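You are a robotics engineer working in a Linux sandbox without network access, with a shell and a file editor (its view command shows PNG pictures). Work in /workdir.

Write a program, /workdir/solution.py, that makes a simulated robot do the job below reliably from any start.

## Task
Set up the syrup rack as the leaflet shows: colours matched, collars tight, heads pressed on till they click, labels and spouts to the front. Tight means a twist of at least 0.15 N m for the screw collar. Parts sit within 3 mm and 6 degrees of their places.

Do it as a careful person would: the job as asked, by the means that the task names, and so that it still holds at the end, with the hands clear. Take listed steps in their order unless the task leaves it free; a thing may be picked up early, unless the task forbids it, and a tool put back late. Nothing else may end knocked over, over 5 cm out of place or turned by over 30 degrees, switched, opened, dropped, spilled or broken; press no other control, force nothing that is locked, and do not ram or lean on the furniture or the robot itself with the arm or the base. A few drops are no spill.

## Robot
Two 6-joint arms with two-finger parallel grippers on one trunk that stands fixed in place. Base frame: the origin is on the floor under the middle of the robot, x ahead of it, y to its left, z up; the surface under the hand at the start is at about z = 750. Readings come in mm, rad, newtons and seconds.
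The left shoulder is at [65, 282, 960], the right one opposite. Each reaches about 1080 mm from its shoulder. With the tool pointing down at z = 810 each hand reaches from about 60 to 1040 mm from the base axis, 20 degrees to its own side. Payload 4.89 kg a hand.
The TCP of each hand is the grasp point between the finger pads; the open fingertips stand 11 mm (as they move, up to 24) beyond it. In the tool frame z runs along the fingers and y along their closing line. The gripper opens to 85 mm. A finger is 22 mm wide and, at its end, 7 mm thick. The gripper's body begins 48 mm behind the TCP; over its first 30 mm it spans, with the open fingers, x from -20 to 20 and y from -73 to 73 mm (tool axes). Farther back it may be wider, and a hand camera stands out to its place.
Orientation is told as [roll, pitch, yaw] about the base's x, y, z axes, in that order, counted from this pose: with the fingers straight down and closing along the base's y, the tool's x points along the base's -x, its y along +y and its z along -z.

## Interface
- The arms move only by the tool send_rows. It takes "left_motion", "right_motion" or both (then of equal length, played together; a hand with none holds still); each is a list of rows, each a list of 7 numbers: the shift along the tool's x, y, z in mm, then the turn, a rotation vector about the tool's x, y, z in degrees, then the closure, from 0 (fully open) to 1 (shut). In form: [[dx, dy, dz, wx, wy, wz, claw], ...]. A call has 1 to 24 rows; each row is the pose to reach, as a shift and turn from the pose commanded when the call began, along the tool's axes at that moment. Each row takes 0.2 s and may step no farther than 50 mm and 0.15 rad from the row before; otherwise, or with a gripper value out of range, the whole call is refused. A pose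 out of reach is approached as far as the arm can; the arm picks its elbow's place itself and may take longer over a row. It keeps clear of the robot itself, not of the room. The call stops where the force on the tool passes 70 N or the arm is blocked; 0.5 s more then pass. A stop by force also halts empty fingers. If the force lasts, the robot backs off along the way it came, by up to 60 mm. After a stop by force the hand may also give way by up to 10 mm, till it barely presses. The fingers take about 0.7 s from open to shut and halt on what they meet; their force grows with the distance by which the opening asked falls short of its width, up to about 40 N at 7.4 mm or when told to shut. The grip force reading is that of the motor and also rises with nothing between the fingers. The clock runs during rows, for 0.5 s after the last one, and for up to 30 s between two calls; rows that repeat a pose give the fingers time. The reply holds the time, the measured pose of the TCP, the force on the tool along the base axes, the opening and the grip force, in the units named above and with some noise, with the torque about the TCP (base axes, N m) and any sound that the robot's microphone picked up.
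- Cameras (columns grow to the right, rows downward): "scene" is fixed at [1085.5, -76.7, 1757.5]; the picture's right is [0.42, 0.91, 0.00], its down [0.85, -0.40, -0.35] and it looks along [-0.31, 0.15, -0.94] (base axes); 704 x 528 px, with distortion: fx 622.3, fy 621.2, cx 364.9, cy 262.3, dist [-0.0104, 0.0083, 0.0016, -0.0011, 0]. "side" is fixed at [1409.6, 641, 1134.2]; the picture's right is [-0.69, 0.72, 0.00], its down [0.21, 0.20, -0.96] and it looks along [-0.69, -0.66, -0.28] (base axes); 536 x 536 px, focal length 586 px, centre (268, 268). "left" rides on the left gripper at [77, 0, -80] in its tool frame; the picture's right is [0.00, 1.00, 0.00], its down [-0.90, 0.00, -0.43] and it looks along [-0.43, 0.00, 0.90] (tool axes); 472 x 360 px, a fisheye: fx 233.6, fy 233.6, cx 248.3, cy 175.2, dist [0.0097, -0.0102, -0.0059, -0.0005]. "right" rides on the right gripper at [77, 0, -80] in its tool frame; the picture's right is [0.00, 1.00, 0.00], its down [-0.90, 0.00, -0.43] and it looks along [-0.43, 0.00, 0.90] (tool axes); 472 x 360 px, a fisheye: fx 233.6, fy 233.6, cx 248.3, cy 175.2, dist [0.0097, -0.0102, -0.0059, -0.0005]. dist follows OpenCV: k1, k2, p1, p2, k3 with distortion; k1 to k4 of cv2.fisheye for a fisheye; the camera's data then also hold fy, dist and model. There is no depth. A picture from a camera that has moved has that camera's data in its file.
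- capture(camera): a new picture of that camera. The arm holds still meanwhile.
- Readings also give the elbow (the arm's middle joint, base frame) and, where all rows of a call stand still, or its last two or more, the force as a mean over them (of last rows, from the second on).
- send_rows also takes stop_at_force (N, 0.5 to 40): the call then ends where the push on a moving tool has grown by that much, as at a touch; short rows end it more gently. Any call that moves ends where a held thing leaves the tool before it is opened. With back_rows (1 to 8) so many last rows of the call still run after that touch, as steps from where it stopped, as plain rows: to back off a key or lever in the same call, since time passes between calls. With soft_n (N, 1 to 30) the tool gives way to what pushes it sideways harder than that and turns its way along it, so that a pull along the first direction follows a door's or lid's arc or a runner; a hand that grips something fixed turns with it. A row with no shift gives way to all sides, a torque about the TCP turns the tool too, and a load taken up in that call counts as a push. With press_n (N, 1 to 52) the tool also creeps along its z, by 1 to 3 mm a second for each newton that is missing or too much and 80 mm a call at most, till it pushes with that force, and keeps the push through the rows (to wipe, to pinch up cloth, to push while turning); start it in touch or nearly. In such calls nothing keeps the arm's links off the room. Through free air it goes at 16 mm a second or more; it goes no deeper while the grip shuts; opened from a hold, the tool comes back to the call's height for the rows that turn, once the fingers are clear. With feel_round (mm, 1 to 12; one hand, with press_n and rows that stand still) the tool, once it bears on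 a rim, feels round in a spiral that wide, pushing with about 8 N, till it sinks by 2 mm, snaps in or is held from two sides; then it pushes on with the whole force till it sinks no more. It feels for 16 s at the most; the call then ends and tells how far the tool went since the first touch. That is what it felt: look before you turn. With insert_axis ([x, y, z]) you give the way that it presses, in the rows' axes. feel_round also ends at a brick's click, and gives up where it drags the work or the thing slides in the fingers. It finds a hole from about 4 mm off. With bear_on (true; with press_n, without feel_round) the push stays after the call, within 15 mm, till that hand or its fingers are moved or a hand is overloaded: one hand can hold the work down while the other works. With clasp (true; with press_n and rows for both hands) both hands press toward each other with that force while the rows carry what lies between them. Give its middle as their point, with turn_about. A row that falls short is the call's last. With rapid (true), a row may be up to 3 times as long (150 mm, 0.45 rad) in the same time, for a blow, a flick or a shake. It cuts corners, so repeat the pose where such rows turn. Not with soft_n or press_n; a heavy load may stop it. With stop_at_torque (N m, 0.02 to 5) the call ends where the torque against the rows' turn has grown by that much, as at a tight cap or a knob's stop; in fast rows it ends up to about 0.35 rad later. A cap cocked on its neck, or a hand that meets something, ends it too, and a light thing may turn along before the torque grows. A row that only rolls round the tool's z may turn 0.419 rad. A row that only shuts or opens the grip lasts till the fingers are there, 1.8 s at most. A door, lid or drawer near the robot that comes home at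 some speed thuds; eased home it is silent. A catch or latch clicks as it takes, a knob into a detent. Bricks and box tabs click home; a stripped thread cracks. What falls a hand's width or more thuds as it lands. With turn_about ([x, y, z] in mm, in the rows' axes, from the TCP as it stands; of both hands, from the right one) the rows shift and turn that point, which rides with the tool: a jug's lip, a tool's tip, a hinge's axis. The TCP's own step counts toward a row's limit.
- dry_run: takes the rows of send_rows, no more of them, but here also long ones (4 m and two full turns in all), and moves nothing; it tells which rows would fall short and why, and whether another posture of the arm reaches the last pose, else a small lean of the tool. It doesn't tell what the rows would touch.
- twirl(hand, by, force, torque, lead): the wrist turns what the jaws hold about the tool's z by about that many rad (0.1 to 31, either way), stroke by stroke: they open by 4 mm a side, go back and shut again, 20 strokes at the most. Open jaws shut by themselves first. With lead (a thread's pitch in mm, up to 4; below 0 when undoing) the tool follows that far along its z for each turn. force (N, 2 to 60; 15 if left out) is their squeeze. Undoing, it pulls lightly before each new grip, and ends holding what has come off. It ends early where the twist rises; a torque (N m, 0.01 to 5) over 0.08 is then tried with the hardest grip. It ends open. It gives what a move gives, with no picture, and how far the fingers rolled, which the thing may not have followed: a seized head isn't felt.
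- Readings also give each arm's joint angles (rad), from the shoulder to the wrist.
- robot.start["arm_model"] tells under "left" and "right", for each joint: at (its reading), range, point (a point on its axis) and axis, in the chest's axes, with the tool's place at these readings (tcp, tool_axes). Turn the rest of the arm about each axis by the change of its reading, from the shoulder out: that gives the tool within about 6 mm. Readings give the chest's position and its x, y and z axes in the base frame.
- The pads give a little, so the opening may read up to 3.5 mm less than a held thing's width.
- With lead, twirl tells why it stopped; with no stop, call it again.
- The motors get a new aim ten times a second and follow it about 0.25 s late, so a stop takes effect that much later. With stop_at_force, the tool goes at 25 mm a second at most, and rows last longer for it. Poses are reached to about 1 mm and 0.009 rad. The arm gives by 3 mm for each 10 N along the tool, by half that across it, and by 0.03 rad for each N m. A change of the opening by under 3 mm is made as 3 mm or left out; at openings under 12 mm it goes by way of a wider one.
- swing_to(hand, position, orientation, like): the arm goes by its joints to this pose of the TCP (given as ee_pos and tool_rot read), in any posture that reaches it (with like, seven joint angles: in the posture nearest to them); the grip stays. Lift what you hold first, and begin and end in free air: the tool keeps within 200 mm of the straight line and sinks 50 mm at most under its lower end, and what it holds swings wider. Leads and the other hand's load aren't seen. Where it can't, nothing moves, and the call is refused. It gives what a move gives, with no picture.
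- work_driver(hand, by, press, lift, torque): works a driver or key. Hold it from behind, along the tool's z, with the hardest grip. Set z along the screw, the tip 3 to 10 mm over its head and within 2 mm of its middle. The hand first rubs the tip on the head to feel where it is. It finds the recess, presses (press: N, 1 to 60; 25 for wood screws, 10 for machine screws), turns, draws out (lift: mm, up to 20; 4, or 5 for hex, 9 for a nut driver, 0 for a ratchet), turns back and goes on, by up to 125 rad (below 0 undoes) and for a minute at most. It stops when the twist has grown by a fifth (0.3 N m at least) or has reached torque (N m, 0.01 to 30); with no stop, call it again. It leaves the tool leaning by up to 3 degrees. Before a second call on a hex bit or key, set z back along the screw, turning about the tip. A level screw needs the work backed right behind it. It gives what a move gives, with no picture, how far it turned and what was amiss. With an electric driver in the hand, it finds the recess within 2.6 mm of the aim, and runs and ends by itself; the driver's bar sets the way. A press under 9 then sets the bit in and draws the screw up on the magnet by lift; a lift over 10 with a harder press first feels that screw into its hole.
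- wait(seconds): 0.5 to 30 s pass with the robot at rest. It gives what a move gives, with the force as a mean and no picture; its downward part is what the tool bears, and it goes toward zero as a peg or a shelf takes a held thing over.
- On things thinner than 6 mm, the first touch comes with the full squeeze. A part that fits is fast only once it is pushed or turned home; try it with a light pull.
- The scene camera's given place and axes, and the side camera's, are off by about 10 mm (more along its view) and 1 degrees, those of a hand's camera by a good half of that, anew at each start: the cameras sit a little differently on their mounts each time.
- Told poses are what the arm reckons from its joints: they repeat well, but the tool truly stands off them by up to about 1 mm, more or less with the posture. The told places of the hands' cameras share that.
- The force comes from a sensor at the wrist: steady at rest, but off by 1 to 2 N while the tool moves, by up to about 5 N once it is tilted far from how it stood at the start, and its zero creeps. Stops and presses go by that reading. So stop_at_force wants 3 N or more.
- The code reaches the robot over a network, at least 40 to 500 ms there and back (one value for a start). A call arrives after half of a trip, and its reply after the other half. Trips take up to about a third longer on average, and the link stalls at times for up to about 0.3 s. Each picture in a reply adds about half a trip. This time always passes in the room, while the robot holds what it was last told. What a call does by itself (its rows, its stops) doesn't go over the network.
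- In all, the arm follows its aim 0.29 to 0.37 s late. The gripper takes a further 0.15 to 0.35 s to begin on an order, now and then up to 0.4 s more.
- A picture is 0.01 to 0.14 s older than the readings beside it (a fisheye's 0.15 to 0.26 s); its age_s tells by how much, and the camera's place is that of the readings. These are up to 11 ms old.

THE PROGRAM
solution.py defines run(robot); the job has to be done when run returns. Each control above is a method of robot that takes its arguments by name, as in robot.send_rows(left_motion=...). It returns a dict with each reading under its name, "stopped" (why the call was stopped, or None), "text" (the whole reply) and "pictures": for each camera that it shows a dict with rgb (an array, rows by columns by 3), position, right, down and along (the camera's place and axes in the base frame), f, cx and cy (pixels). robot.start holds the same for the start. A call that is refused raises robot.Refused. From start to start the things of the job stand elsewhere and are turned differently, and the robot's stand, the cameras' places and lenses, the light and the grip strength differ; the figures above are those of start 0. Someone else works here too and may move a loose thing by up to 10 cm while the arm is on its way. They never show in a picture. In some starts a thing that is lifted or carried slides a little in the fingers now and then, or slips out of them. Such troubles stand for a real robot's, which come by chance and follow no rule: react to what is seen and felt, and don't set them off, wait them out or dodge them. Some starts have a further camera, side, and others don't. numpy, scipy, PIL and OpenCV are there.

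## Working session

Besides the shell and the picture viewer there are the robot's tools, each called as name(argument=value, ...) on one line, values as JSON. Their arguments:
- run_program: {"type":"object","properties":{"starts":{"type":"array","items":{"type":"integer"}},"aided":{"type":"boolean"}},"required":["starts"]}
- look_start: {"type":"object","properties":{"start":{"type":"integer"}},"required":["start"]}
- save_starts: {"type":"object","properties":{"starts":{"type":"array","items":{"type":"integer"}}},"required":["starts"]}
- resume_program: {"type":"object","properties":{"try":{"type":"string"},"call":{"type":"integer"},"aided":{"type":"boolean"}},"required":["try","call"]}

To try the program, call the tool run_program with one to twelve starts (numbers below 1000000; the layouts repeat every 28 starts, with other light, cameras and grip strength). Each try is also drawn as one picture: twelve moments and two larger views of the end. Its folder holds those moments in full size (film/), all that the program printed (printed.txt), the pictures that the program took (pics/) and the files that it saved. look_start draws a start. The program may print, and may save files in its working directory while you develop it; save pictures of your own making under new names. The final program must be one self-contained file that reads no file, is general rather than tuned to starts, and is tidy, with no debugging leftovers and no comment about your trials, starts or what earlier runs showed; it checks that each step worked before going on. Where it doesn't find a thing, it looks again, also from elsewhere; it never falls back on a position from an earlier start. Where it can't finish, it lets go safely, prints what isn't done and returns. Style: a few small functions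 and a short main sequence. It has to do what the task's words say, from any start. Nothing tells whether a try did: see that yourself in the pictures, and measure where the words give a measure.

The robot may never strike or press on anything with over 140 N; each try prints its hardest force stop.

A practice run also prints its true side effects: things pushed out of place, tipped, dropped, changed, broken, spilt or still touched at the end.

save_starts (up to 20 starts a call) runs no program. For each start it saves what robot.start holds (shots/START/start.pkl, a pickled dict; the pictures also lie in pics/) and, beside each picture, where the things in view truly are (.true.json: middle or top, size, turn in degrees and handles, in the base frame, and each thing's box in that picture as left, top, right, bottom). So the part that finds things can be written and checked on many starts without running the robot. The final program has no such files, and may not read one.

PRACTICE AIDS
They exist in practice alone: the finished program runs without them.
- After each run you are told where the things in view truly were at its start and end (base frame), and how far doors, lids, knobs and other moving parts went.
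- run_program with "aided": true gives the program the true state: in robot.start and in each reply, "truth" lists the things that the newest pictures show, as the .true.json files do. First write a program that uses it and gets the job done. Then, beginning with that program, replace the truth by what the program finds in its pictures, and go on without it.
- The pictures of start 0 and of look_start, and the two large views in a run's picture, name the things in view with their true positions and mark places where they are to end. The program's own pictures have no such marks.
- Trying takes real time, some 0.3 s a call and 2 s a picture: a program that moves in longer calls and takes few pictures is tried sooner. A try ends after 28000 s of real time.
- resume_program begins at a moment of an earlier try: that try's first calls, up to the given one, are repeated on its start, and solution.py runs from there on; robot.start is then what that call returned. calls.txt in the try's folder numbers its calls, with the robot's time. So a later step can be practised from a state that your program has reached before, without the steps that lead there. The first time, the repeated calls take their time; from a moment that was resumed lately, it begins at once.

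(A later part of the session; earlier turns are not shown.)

```bash
cd /workdir && cat src/85_moves.py src/90_job.py
```

```text
# ---------------------------------------------------------------- taking and placing

LATTICE = grid(range(-3, 4), range(-3, 4)) @ [[1, 0, 0], [0.5, 0.866, 0]]
SPIRAL = LATTICE[np.argsort(length(LATTICE))[:37]]
POCKET_DEPTH = 28


def stand_by(hand, pose, opening):
    """Goes to where the fingers point at that pose from a little way off."""
    hand.opening = hand.parting = opening
    alone(hand).travel(pose @ shift(z=-STANDOFF))


def leave(hand, distance=STANDOFF):
    hand.let_go()
    hand.glide(hand.pose @ shift(z=-distance), 15)


def close_on(hand, thing, manner, grip, goal):
    """Comes in from the stand-off and shuts the fingers, which have to find the thing's width."""
    hand.glide(thing.pose @ grip @ shift(z=15 - STANDOFF))
    touched = hand.feel(thing.pose @ grip, 6, 5)
    if not touched:
        hand.settle_at(thing.pose @ grip)
        hand.spread(0)
    if touched or not manner.widths[0] < hand.width < manner.widths[1]:
        thing.sure = False
        thing.missed_at += [thing.place] * (hand.width < 3)
        leave(hand)
        raise Trouble(f"the fingers did not get the {thing}")
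    hand.load, hand.hold, hand.manner, hand.origin, hand.goal = thing, inv(grip), manner, thing.pose, goal


def fetch(cell, thing, goals, costs, manners):
    """Picks the thing up so that it can be brought to one of the goals; gives the hand, or None if there is no way."""
    chosen, planned = plan(cell, thing, goals, costs, manners), thing.place
    if chosen:
        hand, manner, grip, goal = chosen
        stand_by(hand, thing.pose @ grip, manner.opening)
        confirm(hand.scene, hand.look(), [thing])
        if length(planned - thing.place) > 6:
            raise Trouble(f"the {thing} has shifted")
        close_on(hand, thing, manner, grip, goal)
        hand.glide(shift(z=manner.lift) @ hand.pose, 15)
        return hand


def stand_aside(cell, thing):
    """Stands the thing upright on a free spot; failing that it moves it there as it lies, or else a neighbour."""
    loose = [other for other in cell.scene.things if other.kind in ANYHOW and other.sure and not other.home
             and length(other.place - thing.place) < 200]
    for each in sorted(loose, key=lambda other: length(other.place - thing.place)):
        for attitude in attitudes(each):
            hand = fetch(cell, each, *free_spots(cell.scene, each, attitude), [BY_TOP[each.kind], *ANYHOW[each.kind]])
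            if hand:
                return set_down(hand, hand.goal)
    thing.sure = False
    raise Trouble(f"no hand has a free grip on the {thing}")


def take(cell, thing, goals):
    """Gets the thing into a hand that can bring it to one of the goals; gives the hand and that goal."""
    hand, costs, manner = cell.holder(thing), np.zeros(len(goals)), BY_TOP[thing.kind]
    if hand:
        goal = easiest(hand, goals, costs)
        if goal is not None and hand.manner is manner:
            hand.goal = goal
            return alone(hand), goal
        put_away(hand)
    else:
        hand = fetch(cell, thing, goals, costs, [manner])
        if hand:
            return hand, hand.goal
        stand_aside(cell, thing)
    raise Trouble(f"the {thing} has to be taken anew")


def lower(hand, goal, start, beyond):
    """Brings the load straight down from that height over its goal till it touches; tells how high it is then."""
    hand.settle_at(shift(z=start) @ goal @ inv(hand.hold))
    if not hand.feel(shift(z=-start - beyond) @ hand.pose, 16 if hand.load.kind == "rack" else 5):
        hand.glide(shift(z=start + beyond) @ hand.pose, 15)
        hand.scene.rack.sure = hand.load is hand.scene.rack
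        raise Trouble(f"there is nothing under the {hand.load}")
    return hand.load.place[2] - goal[2, 3]


def gauge(hand, goal, start, aside, rim):
    """Touches the rim beside the load's place, of known height, and so feels how far the load has slid in the fingers."""
    height = lower(hand, shift(*aside * hand.pose[:3, 1]) @ goal, start, 0)
    hand.load.pose = shift(z=rim - height) @ hand.load.pose
    hand.hold = inv(hand.pose) @ hand.load.pose


def feel_in(hand, goal, start, sunk, offsets):
    """Lowers the load at spots round about its goal; tells whether it got below the height sunk at one of them."""
    for offset in offsets:
        height = lower(hand, shift(*offset) @ goal, start, 5.5)
        if height < sunk:
            return True
        start = min(start, height + 3)
    return False


def insert(hand, goal, start, sunk, pitch, under):
    """Lowers the load into its place. If it meets a rim, a look makes sure of what is under it before it feels about."""
    part, before = hand.load, under[0].place
    if feel_in(hand, goal, start, sunk, pitch * SPIRAL[:7 if part.kind == "head" else 1]):
        return
    hand.glide(shift(z=goal[2, 3] + start - part.place[2]) @ hand.pose, 15)
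    confirm(hand.scene, hand.look(), under)
    goal = shift(*under[0].place - before) @ goal
    if part.kind == "flask":
        gauge(hand, goal, start, 9, POCKET_DEPTH)
        start = POCKET_DEPTH + 4
    if not feel_in(hand, goal, start, sunk, pitch * SPIRAL):
        put_away(hand)
        raise Trouble(f"the {part} does not go into its place")


def set_down(hand, goal):
    thing, in_stand = hand.load, hand.load.kind == "pump" and tilt_of(goal) < 10
    start = 145 if in_stand else 60 if thing.kind == "flask" else 30
    hand.travel(shift(z=start + 5) @ goal @ inv(hand.hold))
    if in_stand:
        feel_in(hand, goal, start, 30, 1.5 * SPIRAL)
    lower(hand, goal, min(start, thing.place[2] - goal[2, 3] + 2), 14)
    leave(hand)
    thing.pose, thing.sure = goal, False


def put_away(hand):
    """Sets the load down where it is safe and out of the way, or else where it came from."""
    thing = hand.load
    if thing.fast:
        return leave(hand)
    goal = easiest(hand, *free_spots(hand.scene, thing)) if thing.kind != "rack" else None
    set_down(alone(hand), hand.origin if goal is None else goal)


def empty_hands(cell, keep=None):
    for hand in cell.hands:
        if hand.load and (hand.load is not keep or keep.fast):
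            put_away(hand)

# ---------------------------------------------------------------- the steps of the leaflet
# Each step does the next thing that is needed, and answers True once it finds its work done.

LOOSE = 5  # how much higher a collar sits before it is screwed on
ON_STEM = 11  # how much higher a head is when the rim of its skirt rests on the stem
TWIST = 0.28


def right_flask(cell, colour):
    flask = cell.scene.flasks[colour]
    empty_hands(cell)
    cell.know(flask)
    return upright(flask) or stand_aside(cell, flask)


def reach_shortfall(racks):
    """For each pose of the rack: by how much (mm) its farthest pocket lies beyond the easy reach of a hand."""
    pockets = apply(racks, grid(list(POCKETS.values()), [0], [0]))
    right, left = (length((pockets - ARM_BASE * mirror)[..., :2]).max(-1) for mirror in SIDES.values())
    return np.maximum(np.maximum(right - 875, left - 850), 0)


def rack_places(scene):
    """Poses for the rack, best first: better within reach of both hands, on bare table and near to where it stands."""
    rack = scene.rack
    ways = grid(np.arange(-160, 161, 8), np.arange(-160, 161, 8), np.arange(-90, 91, 6))
    poses = np.array([shift(x, y) @ rack.pose @ turn(Z, angle) for x, y, angle in ways])
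    outline = grid(np.linspace(-115, 115, 13), [-43, 0, 43], [0])
    shortfall, room = reach_shortfall(poses), scene.room_at(apply(poses, outline)).min(1)
    costs = shortfall / 4 + length(ways[:, :2]) / 100 + np.abs(ways[:, 2]) / 90 + np.maximum(20 - room, 0) / 10
    usable, found = (room >= 10) & (shortfall < reach_shortfall(rack.pose) - 10), []
    for k in np.argsort(np.where(usable, costs, np.inf))[:min(600, usable.sum())]:
        way = apply(np.array(between(rack.pose, poses[k], 30)), outline) + 12 * Z
        if len(found) < 20 and min(other.gap(way[len(way) // 3:]).min() for other in scene.besides(rack)) > 8:
            found.append(k)
    return poses[found], costs[found]


def set_up_rack(cell):
    """Brings the rack within reach of both hands, unless it is so already."""
    rack = cell.scene.rack
    empty_hands(cell)
    cell.know(rack)
    poses, costs = rack_places(cell.scene) if reach_shortfall(rack.pose) > 10 else ([], [])
    hand = fetch(cell, rack, poses, costs, [BY_TOP["rack"]])
    if not hand:
        return True
    hand.glide(shift(z=20) @ hand.goal @ inv(hand.hold), 15)
    lower(hand, hand.goal, 16, 8)
    release(hand, hand.goal, [rack])


def sits(part, goal, slack=3):
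    """Whether the part is at its goal, or not yet all the way down."""
    off = part.place - goal[:3, 3]
    return length(off[:2]) < 6 and -6 < off[2] < 16 and tilt_of(part.pose) < slack


def release(hand, goal, *groups):
    """Lets the load go at its goal, and looks whether it and the things with it are as they should be."""
    part = hand.load
    leave(hand)
    part.pose = goal
    view = hand.look()
    try:
        for things in groups:
            confirm(hand.scene, view, things)
    except Trouble:
        part.sure = part.fast
        raise


def seat_flask(cell, colour):
    scene, flask = cell.scene, cell.scene.flasks[colour]
    empty_hands(cell, flask)
    cell.know(scene.rack)
    cell.know(flask)
    goal, held = pocket(scene, colour), cell.holder(flask)
    flask.home = not held and sits(flask, goal) and abs(heading_of(inv(goal) @ flask.pose)) < 12
    if flask.home:
        return True
    if not held and not upright(flask):
        return stand_aside(cell, flask)
    hand, goal = take(cell, flask, [goal])
    hand.travel(shift(z=110) @ goal @ inv(hand.hold))
    under = [scene.rack, *scene.riders()]
    confirm(scene, hand.look(), under)
    insert(hand, pocket(scene, colour), 80, 12, 1.4, under)
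    release(hand, pocket(scene, colour), under, [flask])


def bring(cell, part, colour, rise, spins):
    """Takes the part and holds it over its flask; gives the hand and the part's goal as measured from there."""
    scene = cell.scene
    aim = seat(scene, part, colour)
    hand, goal = take(cell, part, [aim @ spin for spin in spins])
    hand.travel(shift(z=rise) @ goal @ inv(hand.hold))
    confirm(scene, hand.look(), scene.stack(colour))
    return hand, seat(scene, part, colour) @ inv(aim) @ goal


def is_home(cell, part, colour):
    empty_hands(cell, part)
    cell.know(cell.scene.rack)
    cell.know(part)
    part.home = part.fast or (not cell.holder(part) and sits(part, seat(cell.scene, part, colour), 12))
    return part.home


def insert_pump(cell, colour):
    pump = cell.scene.pumps[colour]
    if is_home(cell, pump, colour):
        return True
    hand, goal = bring(cell, pump, colour, 150, turns(circle(30)))
    under = cell.scene.stack(colour)
    insert(hand, goal, 140, 30, 1.5, under)
    release(hand, goal, under + [pump])


def put_on_collar(cell, collar, colour):
    hand, goal = bring(cell, collar, colour, 80, turns(circle(30)))
    under = cell.scene.stack(colour)
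    insert(hand, goal, 66, 30, 1.5, under)
    height = collar.place[2] - goal[2, 3]
    if height > LOOSE + 4:  # it has caught on the pump's shoulder, where it might tip
        feel_in(hand, shift(z=-height) @ collar.pose, height + 3, height - 5, 1.2 * np.roll(SPIRAL[:19], -1, 0))
    release(hand, shift(z=LOOSE) @ goal, under + [collar])


def tighten_collar(cell, collar, colour):
    scene = cell.scene
    goal = shift(z=LOOSE + 17) @ seat(scene, collar, colour)
    hand, pose = from_above(cell, goal, BY_TOP["collar"], scene.besides(collar))
    stand_by(hand, pose, BY_TOP["collar"].opening)
    confirm(scene, hand.look(), scene.stack(colour))
    pose[:2, 3] = collar.place[:2]
    if hand.feel(pose, 6, 5):
        leave(hand)
        raise Trouble(f"something is in the way over the {scene.flasks[colour]}")
    hand.reply = hand.robot.twirl(hand=hand.side, by=18, force=20, torque=TWIST, lead=3)
    collar.fast = "twist" in (hand.reply["stopped"] or "")
    leave(hand)
    collar.pose = seat(scene, collar, colour) @ shift(z=0 if collar.fast else LOOSE)
    confirm(scene, hand.look(), scene.stack(colour))


def fit_collar(cell, colour):
    collar = cell.scene.collars[colour]
    if not is_home(cell, collar, colour):
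        return put_on_collar(cell, collar, colour)
    return collar.fast or tighten_collar(cell, collar, colour)


def press(hand, force):
    """Presses straight down and eases off again."""
    free = hand.push
    hand.feel(shift(z=-30) @ hand.pose, min(force, 40), 2)
    if force > 40:
        hand.send([hand.pose] * 8, press_n=force)
    for _ in range(4):
        if hand.push > free + 3:
            hand.glide(shift(z=(hand.push - free) / 2.4) @ hand.pose, 8)


def aim_at_stem(hand, goal, colour):
    """Finds the stem's height by touch and then, from just above it, the head's place over it; gives the head's goal."""
    scene, head = hand.scene, hand.load
    gauge(hand, goal, ON_STEM + 15, 5, ON_STEM)
    hand.settle_at(shift(z=ON_STEM + 3) @ goal @ inv(hand.hold))
    view, (_, *under) = hand.look(), scene.stack(colour)
    sight_head(view, head)
    hand.hold = inv(hand.pose) @ head.pose
    motion, _ = refit(view, under, [head], 3)
    for thing in under:
        thing.pose = motion @ thing.pose
    return seat(scene, head, colour)


def face_front(hand, goal):
    """Turns the head in the fingers about its own axis till the spout points to the front."""
    head = hand.load
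    hand.glide(head.pose @ turn(Z, heading_of(inv(head.pose) @ goal)) @ inv(hand.hold), 12)


def check_head(hand, head, colour):
    """Lets the head go and looks whether it stays on its stem, and how it is turned."""
    if hand.load:
        leave(hand)
    head.pose = shift(*seat(hand.scene, head, colour)[:3, 3] + 6 * (not head.fast) * Z) @ turn(Z, heading_of(head.pose))
    if sight_head(hand.look(), head) < HINT and not head.fast:
        head.sure, head.home = False, False
        raise Trouble(f"the {head} did not stay on its stem")


def put_on_head(cell, head, colour):
    hand, goal = bring(cell, head, colour, 60, [np.eye(4)])
    goal = aim_at_stem(hand, goal, colour)
    insert(hand, goal, ON_STEM + 3, ON_STEM - 2.1, 1.0, cell.scene.stack(colour)[1:])
    sight_head(hand.look(), head)
    hand.hold = inv(hand.pose) @ head.pose
    face_front(hand, goal)
    press(hand, 40)
    check_head(hand, head, colour)


def press_head(cell, head, colour):
    """Presses on the head's top with the tips of the shut fingers, and feels whether it is then all the way down."""
    hand, home = from_above(cell, shift(z=12 + 24) @ seat(cell.scene, head, colour), BY_TOP["head"], cell.scene.besides(head))
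    stand_by(hand, home, 0)
    for hard in (True, False):
        touched = hand.feel(shift(z=-5) @ home, 5)
        if touched and hard:
            press(hand, 50)
            hand.glide(shift(z=5) @ hand.pose, 8)
    head.fast = touched and hand.pose[2, 3] - home[2, 3] < 2.5
    hand.glide(shift(z=STANDOFF - 15) @ home, 15)
    hand.spread(BY_TOP["head"].opening)
    check_head(hand, head, colour)


def turn_head(cell, head, colour):
    goal = seat(cell.scene, head, colour)
    hand, manner, grip, _ = plan(cell, head, [goal], [0], [BY_TOP["head"]]) or [None] * 4
    if hand is None:
        raise Trouble(f"no hand has a free grip on the {head}")
    stand_by(hand, head.pose @ grip, manner.opening)
    sight_head(hand.look(), head)
    if abs(heading_of(inv(goal) @ head.pose)) > 3:
        close_on(hand, head, manner, grip, goal)
        face_front(hand, goal)
        check_head(hand, head, colour)


def fit_head(cell, colour):
    head = cell.scene.heads[colour]
    if not is_home(cell, head, colour):
        return put_on_head(cell, head, colour)
    if not head.fast:
        return press_head(cell, head, colour)
    return abs(heading_of(inv(cell.scene.rack.pose) @ head.pose)) < 3.5 or turn_head(cell, head, colour)


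# ---------------------------------------------------------------- the job

def persist(step, cell, *arguments):
    """Repeats the step till its work is done; if that doesn't come about, the hands are emptied."""
    for _ in range(10):
        try:
            if step(cell, *arguments):
                return True
        except (Trouble, cell.hands[0].robot.Refused) as trouble:
            print(trouble)
    empty_hands(cell)
    return False


def run(robot):
    cell, colours = Cell(robot), COLOURS
    try:
        cell.get_to_know()
        cell.know(cell.scene.rack)
        for colour in colours:
            persist(right_flask, cell, colour)
        persist(set_up_rack, cell)
        for step, work in ((seat_flask, "flask"), (insert_pump, "pump"), (fit_collar, "collar"), (fit_head, "head")):
            done = [colour for colour in colours if persist(step, cell, colour)]
            for colour in set(colours) - set(done):
                print(f"Not done: the {colour} set, from its {work} on.")
            colours = done
        for hand in cell.hands:
            park(hand)
    except (Trouble, robot.Refused) as trouble:
        print(f"Not done: the rack is unfinished, because {trouble}.")
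```

```bash
cd /workdir && cat src/10_geometry.py src/20_camera.py src/30_shapes.py src/35_body.py
```

```text
import itertools

import cv2
import numpy as np
from scipy.spatial.distance import cdist
from scipy.spatial.transform import Rotation

# ---------------------------------------------------------------- poses (4 x 4, mm)

X, Y, Z = np.eye(3)
inv = np.linalg.inv


def shift(x=0.0, y=0.0, z=0.0):
    pose = np.eye(4)
    pose[:3, 3] = x, y, z
    return pose


def turn(axis, degrees):
    return nudge(np.r_[0, 0, 0, np.radians(degrees) * axis])


def nudge(six):
    """The pose made of a shift and a rotation vector."""
    pose = shift(*six[:3])
    pose[:3, :3] = cv2.Rodrigues(np.array(six[3:], float))[0]
    return pose


def six_of(pose):
    return np.r_[pose[:3, 3], Rotation.from_matrix(pose[:3, :3]).as_rotvec()]


def apply(pose, points):
    return points @ np.swapaxes(pose[..., :3, :3], -1, -2) + pose[..., None, :3, 3]


def length(vectors):
    return np.linalg.norm(vectors, axis=-1)


def unit(vectors):
    return vectors / np.maximum(length(vectors), 1e-9)[..., None]


def dot(a, b):
    return (a * b).sum(-1)


def tilt_of(pose):
    return np.degrees(np.arccos(np.clip(pose[2, 2], -1, 1)))


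def heading_of(pose):
    return np.degrees(np.arctan2(pose[1, 0], pose[0, 0]))


def grid(*axes):
    return np.stack(np.meshgrid(*axes, indexing="ij"), -1).reshape(-1, len(axes)).astype(float)


def circle(step):
    return range(0, 360, step)


DOWN = turn(Y, 180)
TABLE = 750.0

# ---------------------------------------------------------------- pictures

# Ranges of log red/green, log green/blue and log brightness, each less that of the table's wood in the shade.
TINTS = {
    "wood": [((-0.08, 0.10), (-0.12, 0.2), (-0.8, 1.2))],
    "cream": [((-0.19, 0.0), (-0.43, -0.25), (-0.25, 2))],
    "orange": [((0.16, 0.5), (-0.25, 0.6), (-1.0, 1.2))],
    "green": [((-1.3, -0.38), (-0.45, 0.05), (-1.0, 1.2))],
    "dark": [((-0.34, -0.04), (-0.72, -0.33), (-4, -0.4)), ((-0.17, -0.02), (-0.48, -0.3), (-4, 0.4))],
    "pale": [((-0.3, 0.0), (-0.64, -0.3), (-0.25, 2))],
}


class View:
    """One picture of a hand's fisheye camera; the balls are the robot, which hides a part of it."""

    def __init__(self, picture, balls, error):
        self.rgb = np.ascontiguousarray(picture["rgb"])
        self.told = shift(*picture["position"])
        self.told[:3, :3] = np.array([picture["right"], picture["down"], picture["along"]]).T
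        self.focal = np.array([picture["f"], picture.get("fy", picture["f"])])
        self.middle = np.array([picture["cx"], picture["cy"]])
        self.bend = np.float32([*picture["dist"][3::-1], 1])
        self.correct(error)
        self.open = self.open_part(*balls)
        self.smooth = cv2.GaussianBlur(self.rgb.astype(np.float32), (0, 0), 0.7)
        self.burnt = np.clip((self.smooth.min(-1) - 225) / 20, 0, 1)
        red, green, blue = np.moveaxis(np.log(self.smooth + 6), -1, 0)
        hues = np.stack([red - green, green - blue, green], -1)
        self.hues, self.tints = hues - self.wood_hue(hues), {}

    def correct(self, error):
        self.pose = self.told @ nudge(error)
        self.eye = self.pose[:3, 3]

    def project(self, points):
        x, y, z = np.moveaxis(((points - self.eye) @ self.pose[:3, :3]).astype(np.float32), -1, 0)
        off = np.maximum(np.hypot(x, y), 1e-6)
        angle = np.minimum(np.arctan2(off, z), 1.4)
        gain = angle * np.polyval(self.bend, angle * angle) / off
        return np.stack([x * gain, y * gain], -1) * self.focal + self.middle

    def sample(self, image, pixels):
        flat = np.asarray(pixels, np.float32).reshape(-1, 2)
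        padded = np.pad(flat, ((0, 512 - len(flat) % 512), (0, 0))).reshape(-1, 512, 2)
        values = cv2.remap(image, padded, None, cv2.INTER_LINEAR, borderMode=cv2.BORDER_REPLICATE)
        return values.reshape(-1, *image.shape[2:])[:len(flat)].reshape(*pixels.shape[:-1], *image.shape[2:])

    def open_part(self, middles, radii):
        rows, columns = self.rgb.shape[:2]
        mask = np.zeros((rows, columns), np.uint8)
        cv2.circle(mask, self.middle.astype(int), int(self.focal[0]), 1, -1)
        ranges = length(middles - self.eye)
        for pixel, radius, away in zip(self.project(middles), radii, ranges):
            if away > 1.5 * radius and np.abs(pixel).max() < 2000:
                cv2.circle(mask, pixel.astype(int), int(3 + 1.1 * self.focal[0] * np.arcsin(radius / away)), 0, -1)
        return cv2.rectangle(mask, (0, 0), (columns - 1, rows - 1), 0, 6)

    def shows(self, pixels):
        return self.sample(self.open, pixels) > 0

    def pixel_size(self, points):
        return length(points - self.eye) / self.focal[0]

    def wood_hue(self, hues):
        """The colour of the table's wood in the shade, which is the yardstick for all others."""
        pixels = self.project(grid(np.arange(450, 950, 6), np.arange(-600, 600, 6), [TABLE]))
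        found = self.sample(hues, pixels[self.shows(pixels)])
        found = found[(np.abs(found[:, 0] - 0.06) < 0.13) & (np.abs(found[:, 1] - 0.44) < 0.16) & (found[:, 2] > 3.6)]
        if len(found) < 30:
            return np.float32([0.06, 0.4, 4.8])
        return np.median(found[found[:, 2] < np.percentile(found[:, 2], 15) + 0.35], 0)

    def tint(self, name):
        """For each pixel, from 0 to 1, how well it goes with that colour."""
        if name not in self.tints:
            low, high = np.moveaxis(np.float32(TINTS[name]), -1, 0)[:, :, None, None]
            beyond = np.maximum(np.maximum(low - self.hues, self.hues - high), 0) / np.float32([0.05, 0.05, 0.2])
            self.tints[name] = np.exp(-dot(beyond, beyond).min(0) / 2)
        return self.tints[name]

    def change(self, these, those, cream=False):
        """The squared difference of colours, in just visible steps; cream has to be brighter or yellower than its ground."""
        change = (self.sample(self.hues, these) - self.sample(self.hues, those)) / np.float32([0.04, 0.05, 0.05])
        wrong_way = cream & (change[..., 2] < 0) & (change[..., 1] < 1.5)
        return np.where(wrong_way, 0.02 * dot(change, change) + 0.1 * dot(change[..., :2], change[..., :2]), dot(change, change))

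# ---------------------------------------------------------------- the things and their shapes

COLOURS = ("cream", "orange", "green")
POCKETS = dict(zip(COLOURS, (-72.0, 0.0, 72.0)))
IN_POCKET = 59  # the height of a flask's middle over that of the rack
SEATS = {"pump": 79, "collar": 65, "head": 112}  # and of the other parts over that of the flask


class Part:
    """A prism with rounded corners (a cylinder by default); without height it is a mark on a face."""

    def __init__(self, width, depth, low, high, radius=None, at=np.eye(4), pale=False):
        self.half = np.array([width, depth, high - low]) / 2
        self.radius = width / 2 if radius is None else radius
        self.at, self.pale, self.solid = at @ shift(z=(low + high) / 2), pale, high > low

    def outline(self, step):
        """Corners of the polygon that stands for the cross-section."""
        angles = np.radians(grid(np.arange(4) * 90, np.linspace(0, 90, 7 if self.radius > 6 else 3)))
        quarter, angle = angles[:, 0] + np.pi / 4, angles.sum(1)
        corners = (np.sign(np.c_[np.cos(quarter), np.sin(quarter)]) * (self.half[:2] - self.radius)
                   + self.radius * np.c_[np.cos(angle), np.sin(angle)])
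        return np.concatenate([np.linspace(a, b, int(np.ceil(length(b - a) / step - 1e-6)), endpoint=False)
                               for a, b in zip(corners, np.roll(corners, -1, 0))])

    def edges(self, step):
        """Short pieces of edge: rows of middle, run and the normals of the two faces that meet there."""
        corners = np.pad(self.outline(step), ((0, 0), (0, 1)))
        runs = np.roll(corners, -1, 0) - corners
        sides, ups, top = unit(np.cross(runs, Z)), np.tile(Z, (len(runs), 1)), self.half[2]
        pieces = [(corners + runs / 2 + top * Z, runs, sides, ups)]
        if self.solid:
            count = int(np.ceil(2 * top / step))
            pieces.append((corners + runs / 2 - top * Z, runs, sides, -ups))
            pieces += [(corners + top * ((2 * k + 1) / count - 1) * Z, ups * 2 * top / count, sides, np.roll(sides, 1, 0))
                       for k in range(count)]
        rows = np.concatenate([np.stack(piece, 1) for piece in pieces])
        rows = rows[dot(rows[:, 2], rows[:, 3]) < 0.9999] @ self.at[:3, :3].T
        rows[:, 0] += self.at[:3, 3]
        return rows

    def balls(self):
        """Balls (x, y, z, radius) that roughly fill the part."""
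        radius = max(self.half.min(), 4)
        spans = np.maximum(self.half - radius, 0)
        middles = grid(*[np.linspace(-span, span, 1 + int(np.ceil(span / radius))) for span in spans])
        return np.c_[apply(self.at, middles), np.full(len(middles), radius)]

    def gap(self, points):
        """Signed distance from points in the part's own frame."""
        over = np.abs(points) - self.half
        flat = over[..., :2] + self.radius
        side = length(np.maximum(flat, 0)) + np.minimum(flat.max(-1), 0) - self.radius
        return np.hypot(np.maximum(side, 0), np.maximum(over[..., 2], 0)) + np.minimum(np.maximum(side, over[..., 2]), 0)


class Shape:
    """Parts, with heights on the axis at which the thing shows its colour, and a radius (mm) that lies outside it there."""

    def __init__(self, step, cores, girth, *parts):
        self.cores, self.girth = np.outer(cores, Z), girth
        self.solids = [part for part in parts if part.solid]
        edges = [part.edges(step) for part in parts]
        self.edges = np.concatenate(edges)
        counts = [len(rows) for rows in edges]
        self.marks = np.repeat([not part.solid for part in parts], counts)
        self.pale = np.repeat([part.pale for part in parts], counts)
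        self.size = length(self.edges[:, 0]).max()
        self.balls = np.concatenate([part.balls() for part in self.solids])

    def outline(self, poses, eye, every=1):
        """The pieces of edge that the eye has in outline: which pose, which piece, place, outward way, length."""
        middles, _, sides, ups = np.moveaxis(self.edges, 1, 0)
        eyes = ((eye - poses[:, :3, 3])[:, None] @ poses[:, :3, :3])[:, 0]
        first, second = eyes @ sides.T - dot(middles, sides), eyes @ ups.T - dot(middles, ups)
        shown = np.where(self.marks, second > 0.35 * length(eyes)[:, None], first * second < 0)
        which, piece = (indices[::every] for indices in np.nonzero(shown))
        across = np.cross(self.edges[piece, 1], unit(eyes[which] - middles[piece]))
        outward = unit(across) * np.sign(dot(across, np.where(self.marks[:, None], -sides, sides + ups)[piece]))[:, None]
        turned = np.stack([middles[piece], outward], 1) @ np.swapaxes(poses[which, :3, :3], 1, 2)
        return which, piece, turned[:, 0] + poses[which, :3, 3], turned[:, 1], length(across)


SHAPES = {
    "rack": Shape(12, [10], 70, Part(229, 85, -17.5, 18, 5),
                  *[Part(52.5, 52.5, 18, 18, 1, shift(x)) for x in POCKETS.values()]),
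    "flask": Shape(9, [-42, 42], 42, Part(49.5, 49.5, -68.7, 41.5, 6), Part(25.5, 25.5, 41.5, 69), Part(18.3, 18.3, 69, 69)),
    "pump": Shape(5, [0], 16, Part(7, 7, 9.5, 32), Part(15.5, 15.5, -8, 9.5), Part(26, 26, -10, -8, pale=True),
                  Part(15.5, 15.5, -49, -10, pale=True), Part(5, 5, -128, -49, pale=True)),
    "collar": Shape(5, [0], 25, Part(34.3, 34.3, -10, 9.5), Part(16.4, 16.4, 9.5, 9.5)),
    "head": Shape(4, [7], 18, Part(24.5, 24.5, 4, 12), Part(18, 18, -12.5, 4), Part(6.5, 29, 6, 12, 1, shift(y=-25))),
    "board": Shape(16, [0], 170, Part(250, 230, -6, 0, 12), Part(41, 210, 119, 122, 3, shift(-85)),
                   *[Part(30, 5, 0, 119, 1, shift(-85, y)) for y in (-101, 101)]),
    "leaflet": Shape(30, [0], 260, Part(300, 420, -3, 0, 1, turn(Y, 60))),
}


class Thing:
    def __init__(self, kind, colour, pose=None):
        self.kind, self.colour, self.shape, self.pose = kind, colour, SHAPES[kind], pose
        self.sure = self.vouched = self.fell = False  # seen there; seen there again after a doubt; dropped since
        self.home = self.fast = False  # in its place in the rack; screwed or snapped on
        self.faces_known = kind not in ("flask", "rack")
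        self.missed_at = []

    def __str__(self):
        return self.kind if self.colour in ("pale", "dark") else f"{self.colour} {self.kind}"

    @property
    def place(self):
        return self.pose[:3, 3]

    def at(self, pose):
        return Thing(self.kind, self.colour, pose)

    def gap(self, points):
        """The distance from each point to the thing; exact only near by."""
        gaps = length(points - self.place) - self.shape.size
        near = gaps < 90
        if near.any():
            gaps[near] = np.min([part.gap(apply(inv(self.pose @ part.at), points[near])) for part in self.shape.solids], 0)
        return gaps

    def hides(self, points, eye):
        """Which points lie behind this thing, seen from the eye."""
        hidden = np.zeros(len(points), bool)
        for part in self.shape.solids:
            into = inv(self.pose @ part.at)
            starts, half = apply(into, points), part.half - [0.3 * part.radius + 0.2] * np.array([1, 1, 0]) - 0.2
            ways = apply(into, eye[None]) - starts + 1e-9
            a, b = (-half - starts) / ways, (half - starts) / ways
            hidden |= np.maximum(np.minimum(a, b).max(1), 0) < np.minimum(np.maximum(a, b).min(1), 1)
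        return hidden

# ---------------------------------------------------------------- the arms' joints and bulk

SIDES = {"right": np.array([1, 1, 1]), "left": np.array([1, -1, 1])}  # the left arm is the right one's mirror image
ARM_BASE = np.array([60, -420, 960])
UPPER_ARM, FOREARM, WRIST_ASIDE, WRIST, TOOL = 425, 392, 134, 100, 242
JOINT_RANGE = np.array([(-2.8, 2.8), (-1.5, 1.85), (0.16, 2.7), (-1.05, 4.6), (0.4, 2.75), (-2.95, 2.95)])


def outward_and_aside(heading):
    cos, sin = np.cos(heading), np.sin(heading)
    return cos * X + sin * Y, cos * Y - sin * X


def forward(side, joints):
    """The tool's pose, and a chain of points from the elbow to the wrist."""
    heading, shoulder, elbow, first, second, roll = np.moveaxis(joints[..., None], -2, 0)
    out, aside = outward_and_aside(heading)
    bend = ARM_BASE + UPPER_ARM * (np.sin(shoulder) * out + np.cos(shoulder) * Z)
    end = bend + FOREARM * (np.sin(shoulder + elbow) * out + np.cos(shoulder + elbow) * Z)
    link = np.cos(shoulder + elbow - first) * out - np.sin(shoulder + elbow - first) * Z
    wrist = end + WRIST_ASIDE * aside + WRIST * link
    z = np.cos(second) * aside + np.sin(second) * np.cross(aside, link)
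    x = -np.cos(roll) * link - np.sin(roll) * np.cross(z, link)
    x, z, place = (vector * SIDES[side] for vector in (x, z, wrist + TOOL * z))
    pose = np.tile(np.eye(4), (*joints.shape[:-1], 1, 1))
    pose[..., :3, :] = np.stack([x, np.cross(z, x), z, place], -1)
    chain = [bend + share * (end - bend) for share in np.linspace(0, 1, 7)]
    chain += [end + WRIST_ASIDE / 2 * aside, end + WRIST_ASIDE * aside, wrist]
    return pose, np.stack(chain, -2) * SIDES[side]


def backward(side, pose):
    """The joint angles for a pose of the tool, elbow up; nan where it is out of reach."""
    x, _, z, place = np.moveaxis(pose[..., :3, :] * SIDES[side][:, None], -1, 0)
    wrist = place - TOOL * z - ARM_BASE
    with np.errstate(invalid="ignore"):
        heading = np.arctan2(wrist[..., 1], wrist[..., 0]) - np.arcsin(WRIST_ASIDE / length(wrist[..., :2]))
        out, aside = outward_and_aside(heading[..., None])
        link = unit(np.cross(z, aside))
        end = wrist - WRIST * link - WRIST_ASIDE * aside
        elbow = np.arccos((dot(end, end) - UPPER_ARM ** 2 - FOREARM ** 2) / (2 * UPPER_ARM * FOREARM))
    shoulder = (np.arctan2(dot(end, out), end[..., 2])
                - np.arctan2(FOREARM * np.sin(elbow), UPPER_ARM + FOREARM * np.cos(elbow)))
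    first = shoulder + elbow - np.arctan2(-link[..., 2], dot(link, out))
    roll = np.arctan2(dot(np.cross(x, link), z), -dot(link, x))
    return np.stack([heading, shoulder, elbow, first, np.arccos(np.clip(dot(z, aside), -1, 1)), roll], -1)


def joint_room(joints):
    """How far (rad) the nearest joint is from the end of its range; negative where the pose can't be had."""
    return np.nan_to_num(np.minimum(joints - JOINT_RANGE[:, 0], JOINT_RANGE[:, 1] - joints).min(-1), nan=-1)


def finger_balls(opening):
    """Balls (x, y, z, radius in the tool's frame) that fill the fingers and their links."""
    half = opening / 2
    tip = np.sqrt(57.5 ** 2 - (half - 5.7) ** 2) - 33
    balls = [(x, half + 4, tip - back, 4) for x in (-7, 0, 7) for back in (4, 11, 18, 25, 32)]
    for x in (-6, 6):
        balls += [(x, half + 9, tip - 43, 9), (x, half + 21, tip - 51, 10), (x, half / 2 + 40, tip / 2 - 62, 13),
                  (x * 1.5, half / 2 + 11, tip / 2 - 58, 11), (x, 55 + half / 8, -64 - half / 2, 15)]
    return np.concatenate([balls, np.array(balls) * [1, -1, 1, 1]])


PALM_BALLS = np.array([(0, y, -68, 20) for y in (-24, 0, 24)] + [(0, 0, z, 44) for z in (-115, -145, -175, -205)])
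CAMERA_BALLS = np.array([(77, -14, -90, 26), (77, 14, -90, 26), (50, 0, -112, 26)])


def body_balls(side, joints, opening, extra=CAMERA_BALLS):
    """Middles and radii of balls that fill the arm from the elbow on."""
    pose, chain = forward(side, joints)
    hand = np.concatenate([finger_balls(opening), PALM_BALLS, extra])
    return np.concatenate([apply(pose, hand[:, :3]), chain], -2), np.r_[hand[:, 3], np.full(chain.shape[-2], 62)]


def tool_pose(side, reply):
    pose = shift(*reply[side + "_ee_pos"])
    pose[:3, :3] = Rotation.from_euler("xyz", reply[side + "_tool_rot"]).as_matrix()
    return pose @ DOWN


def robot_balls(reply):
    both = [body_balls(side, backward(side, tool_pose(side, reply)), reply[side + "_gripper_width"]) for side in SIDES]
    return [np.concatenate(column) for column in zip(*both)]
```

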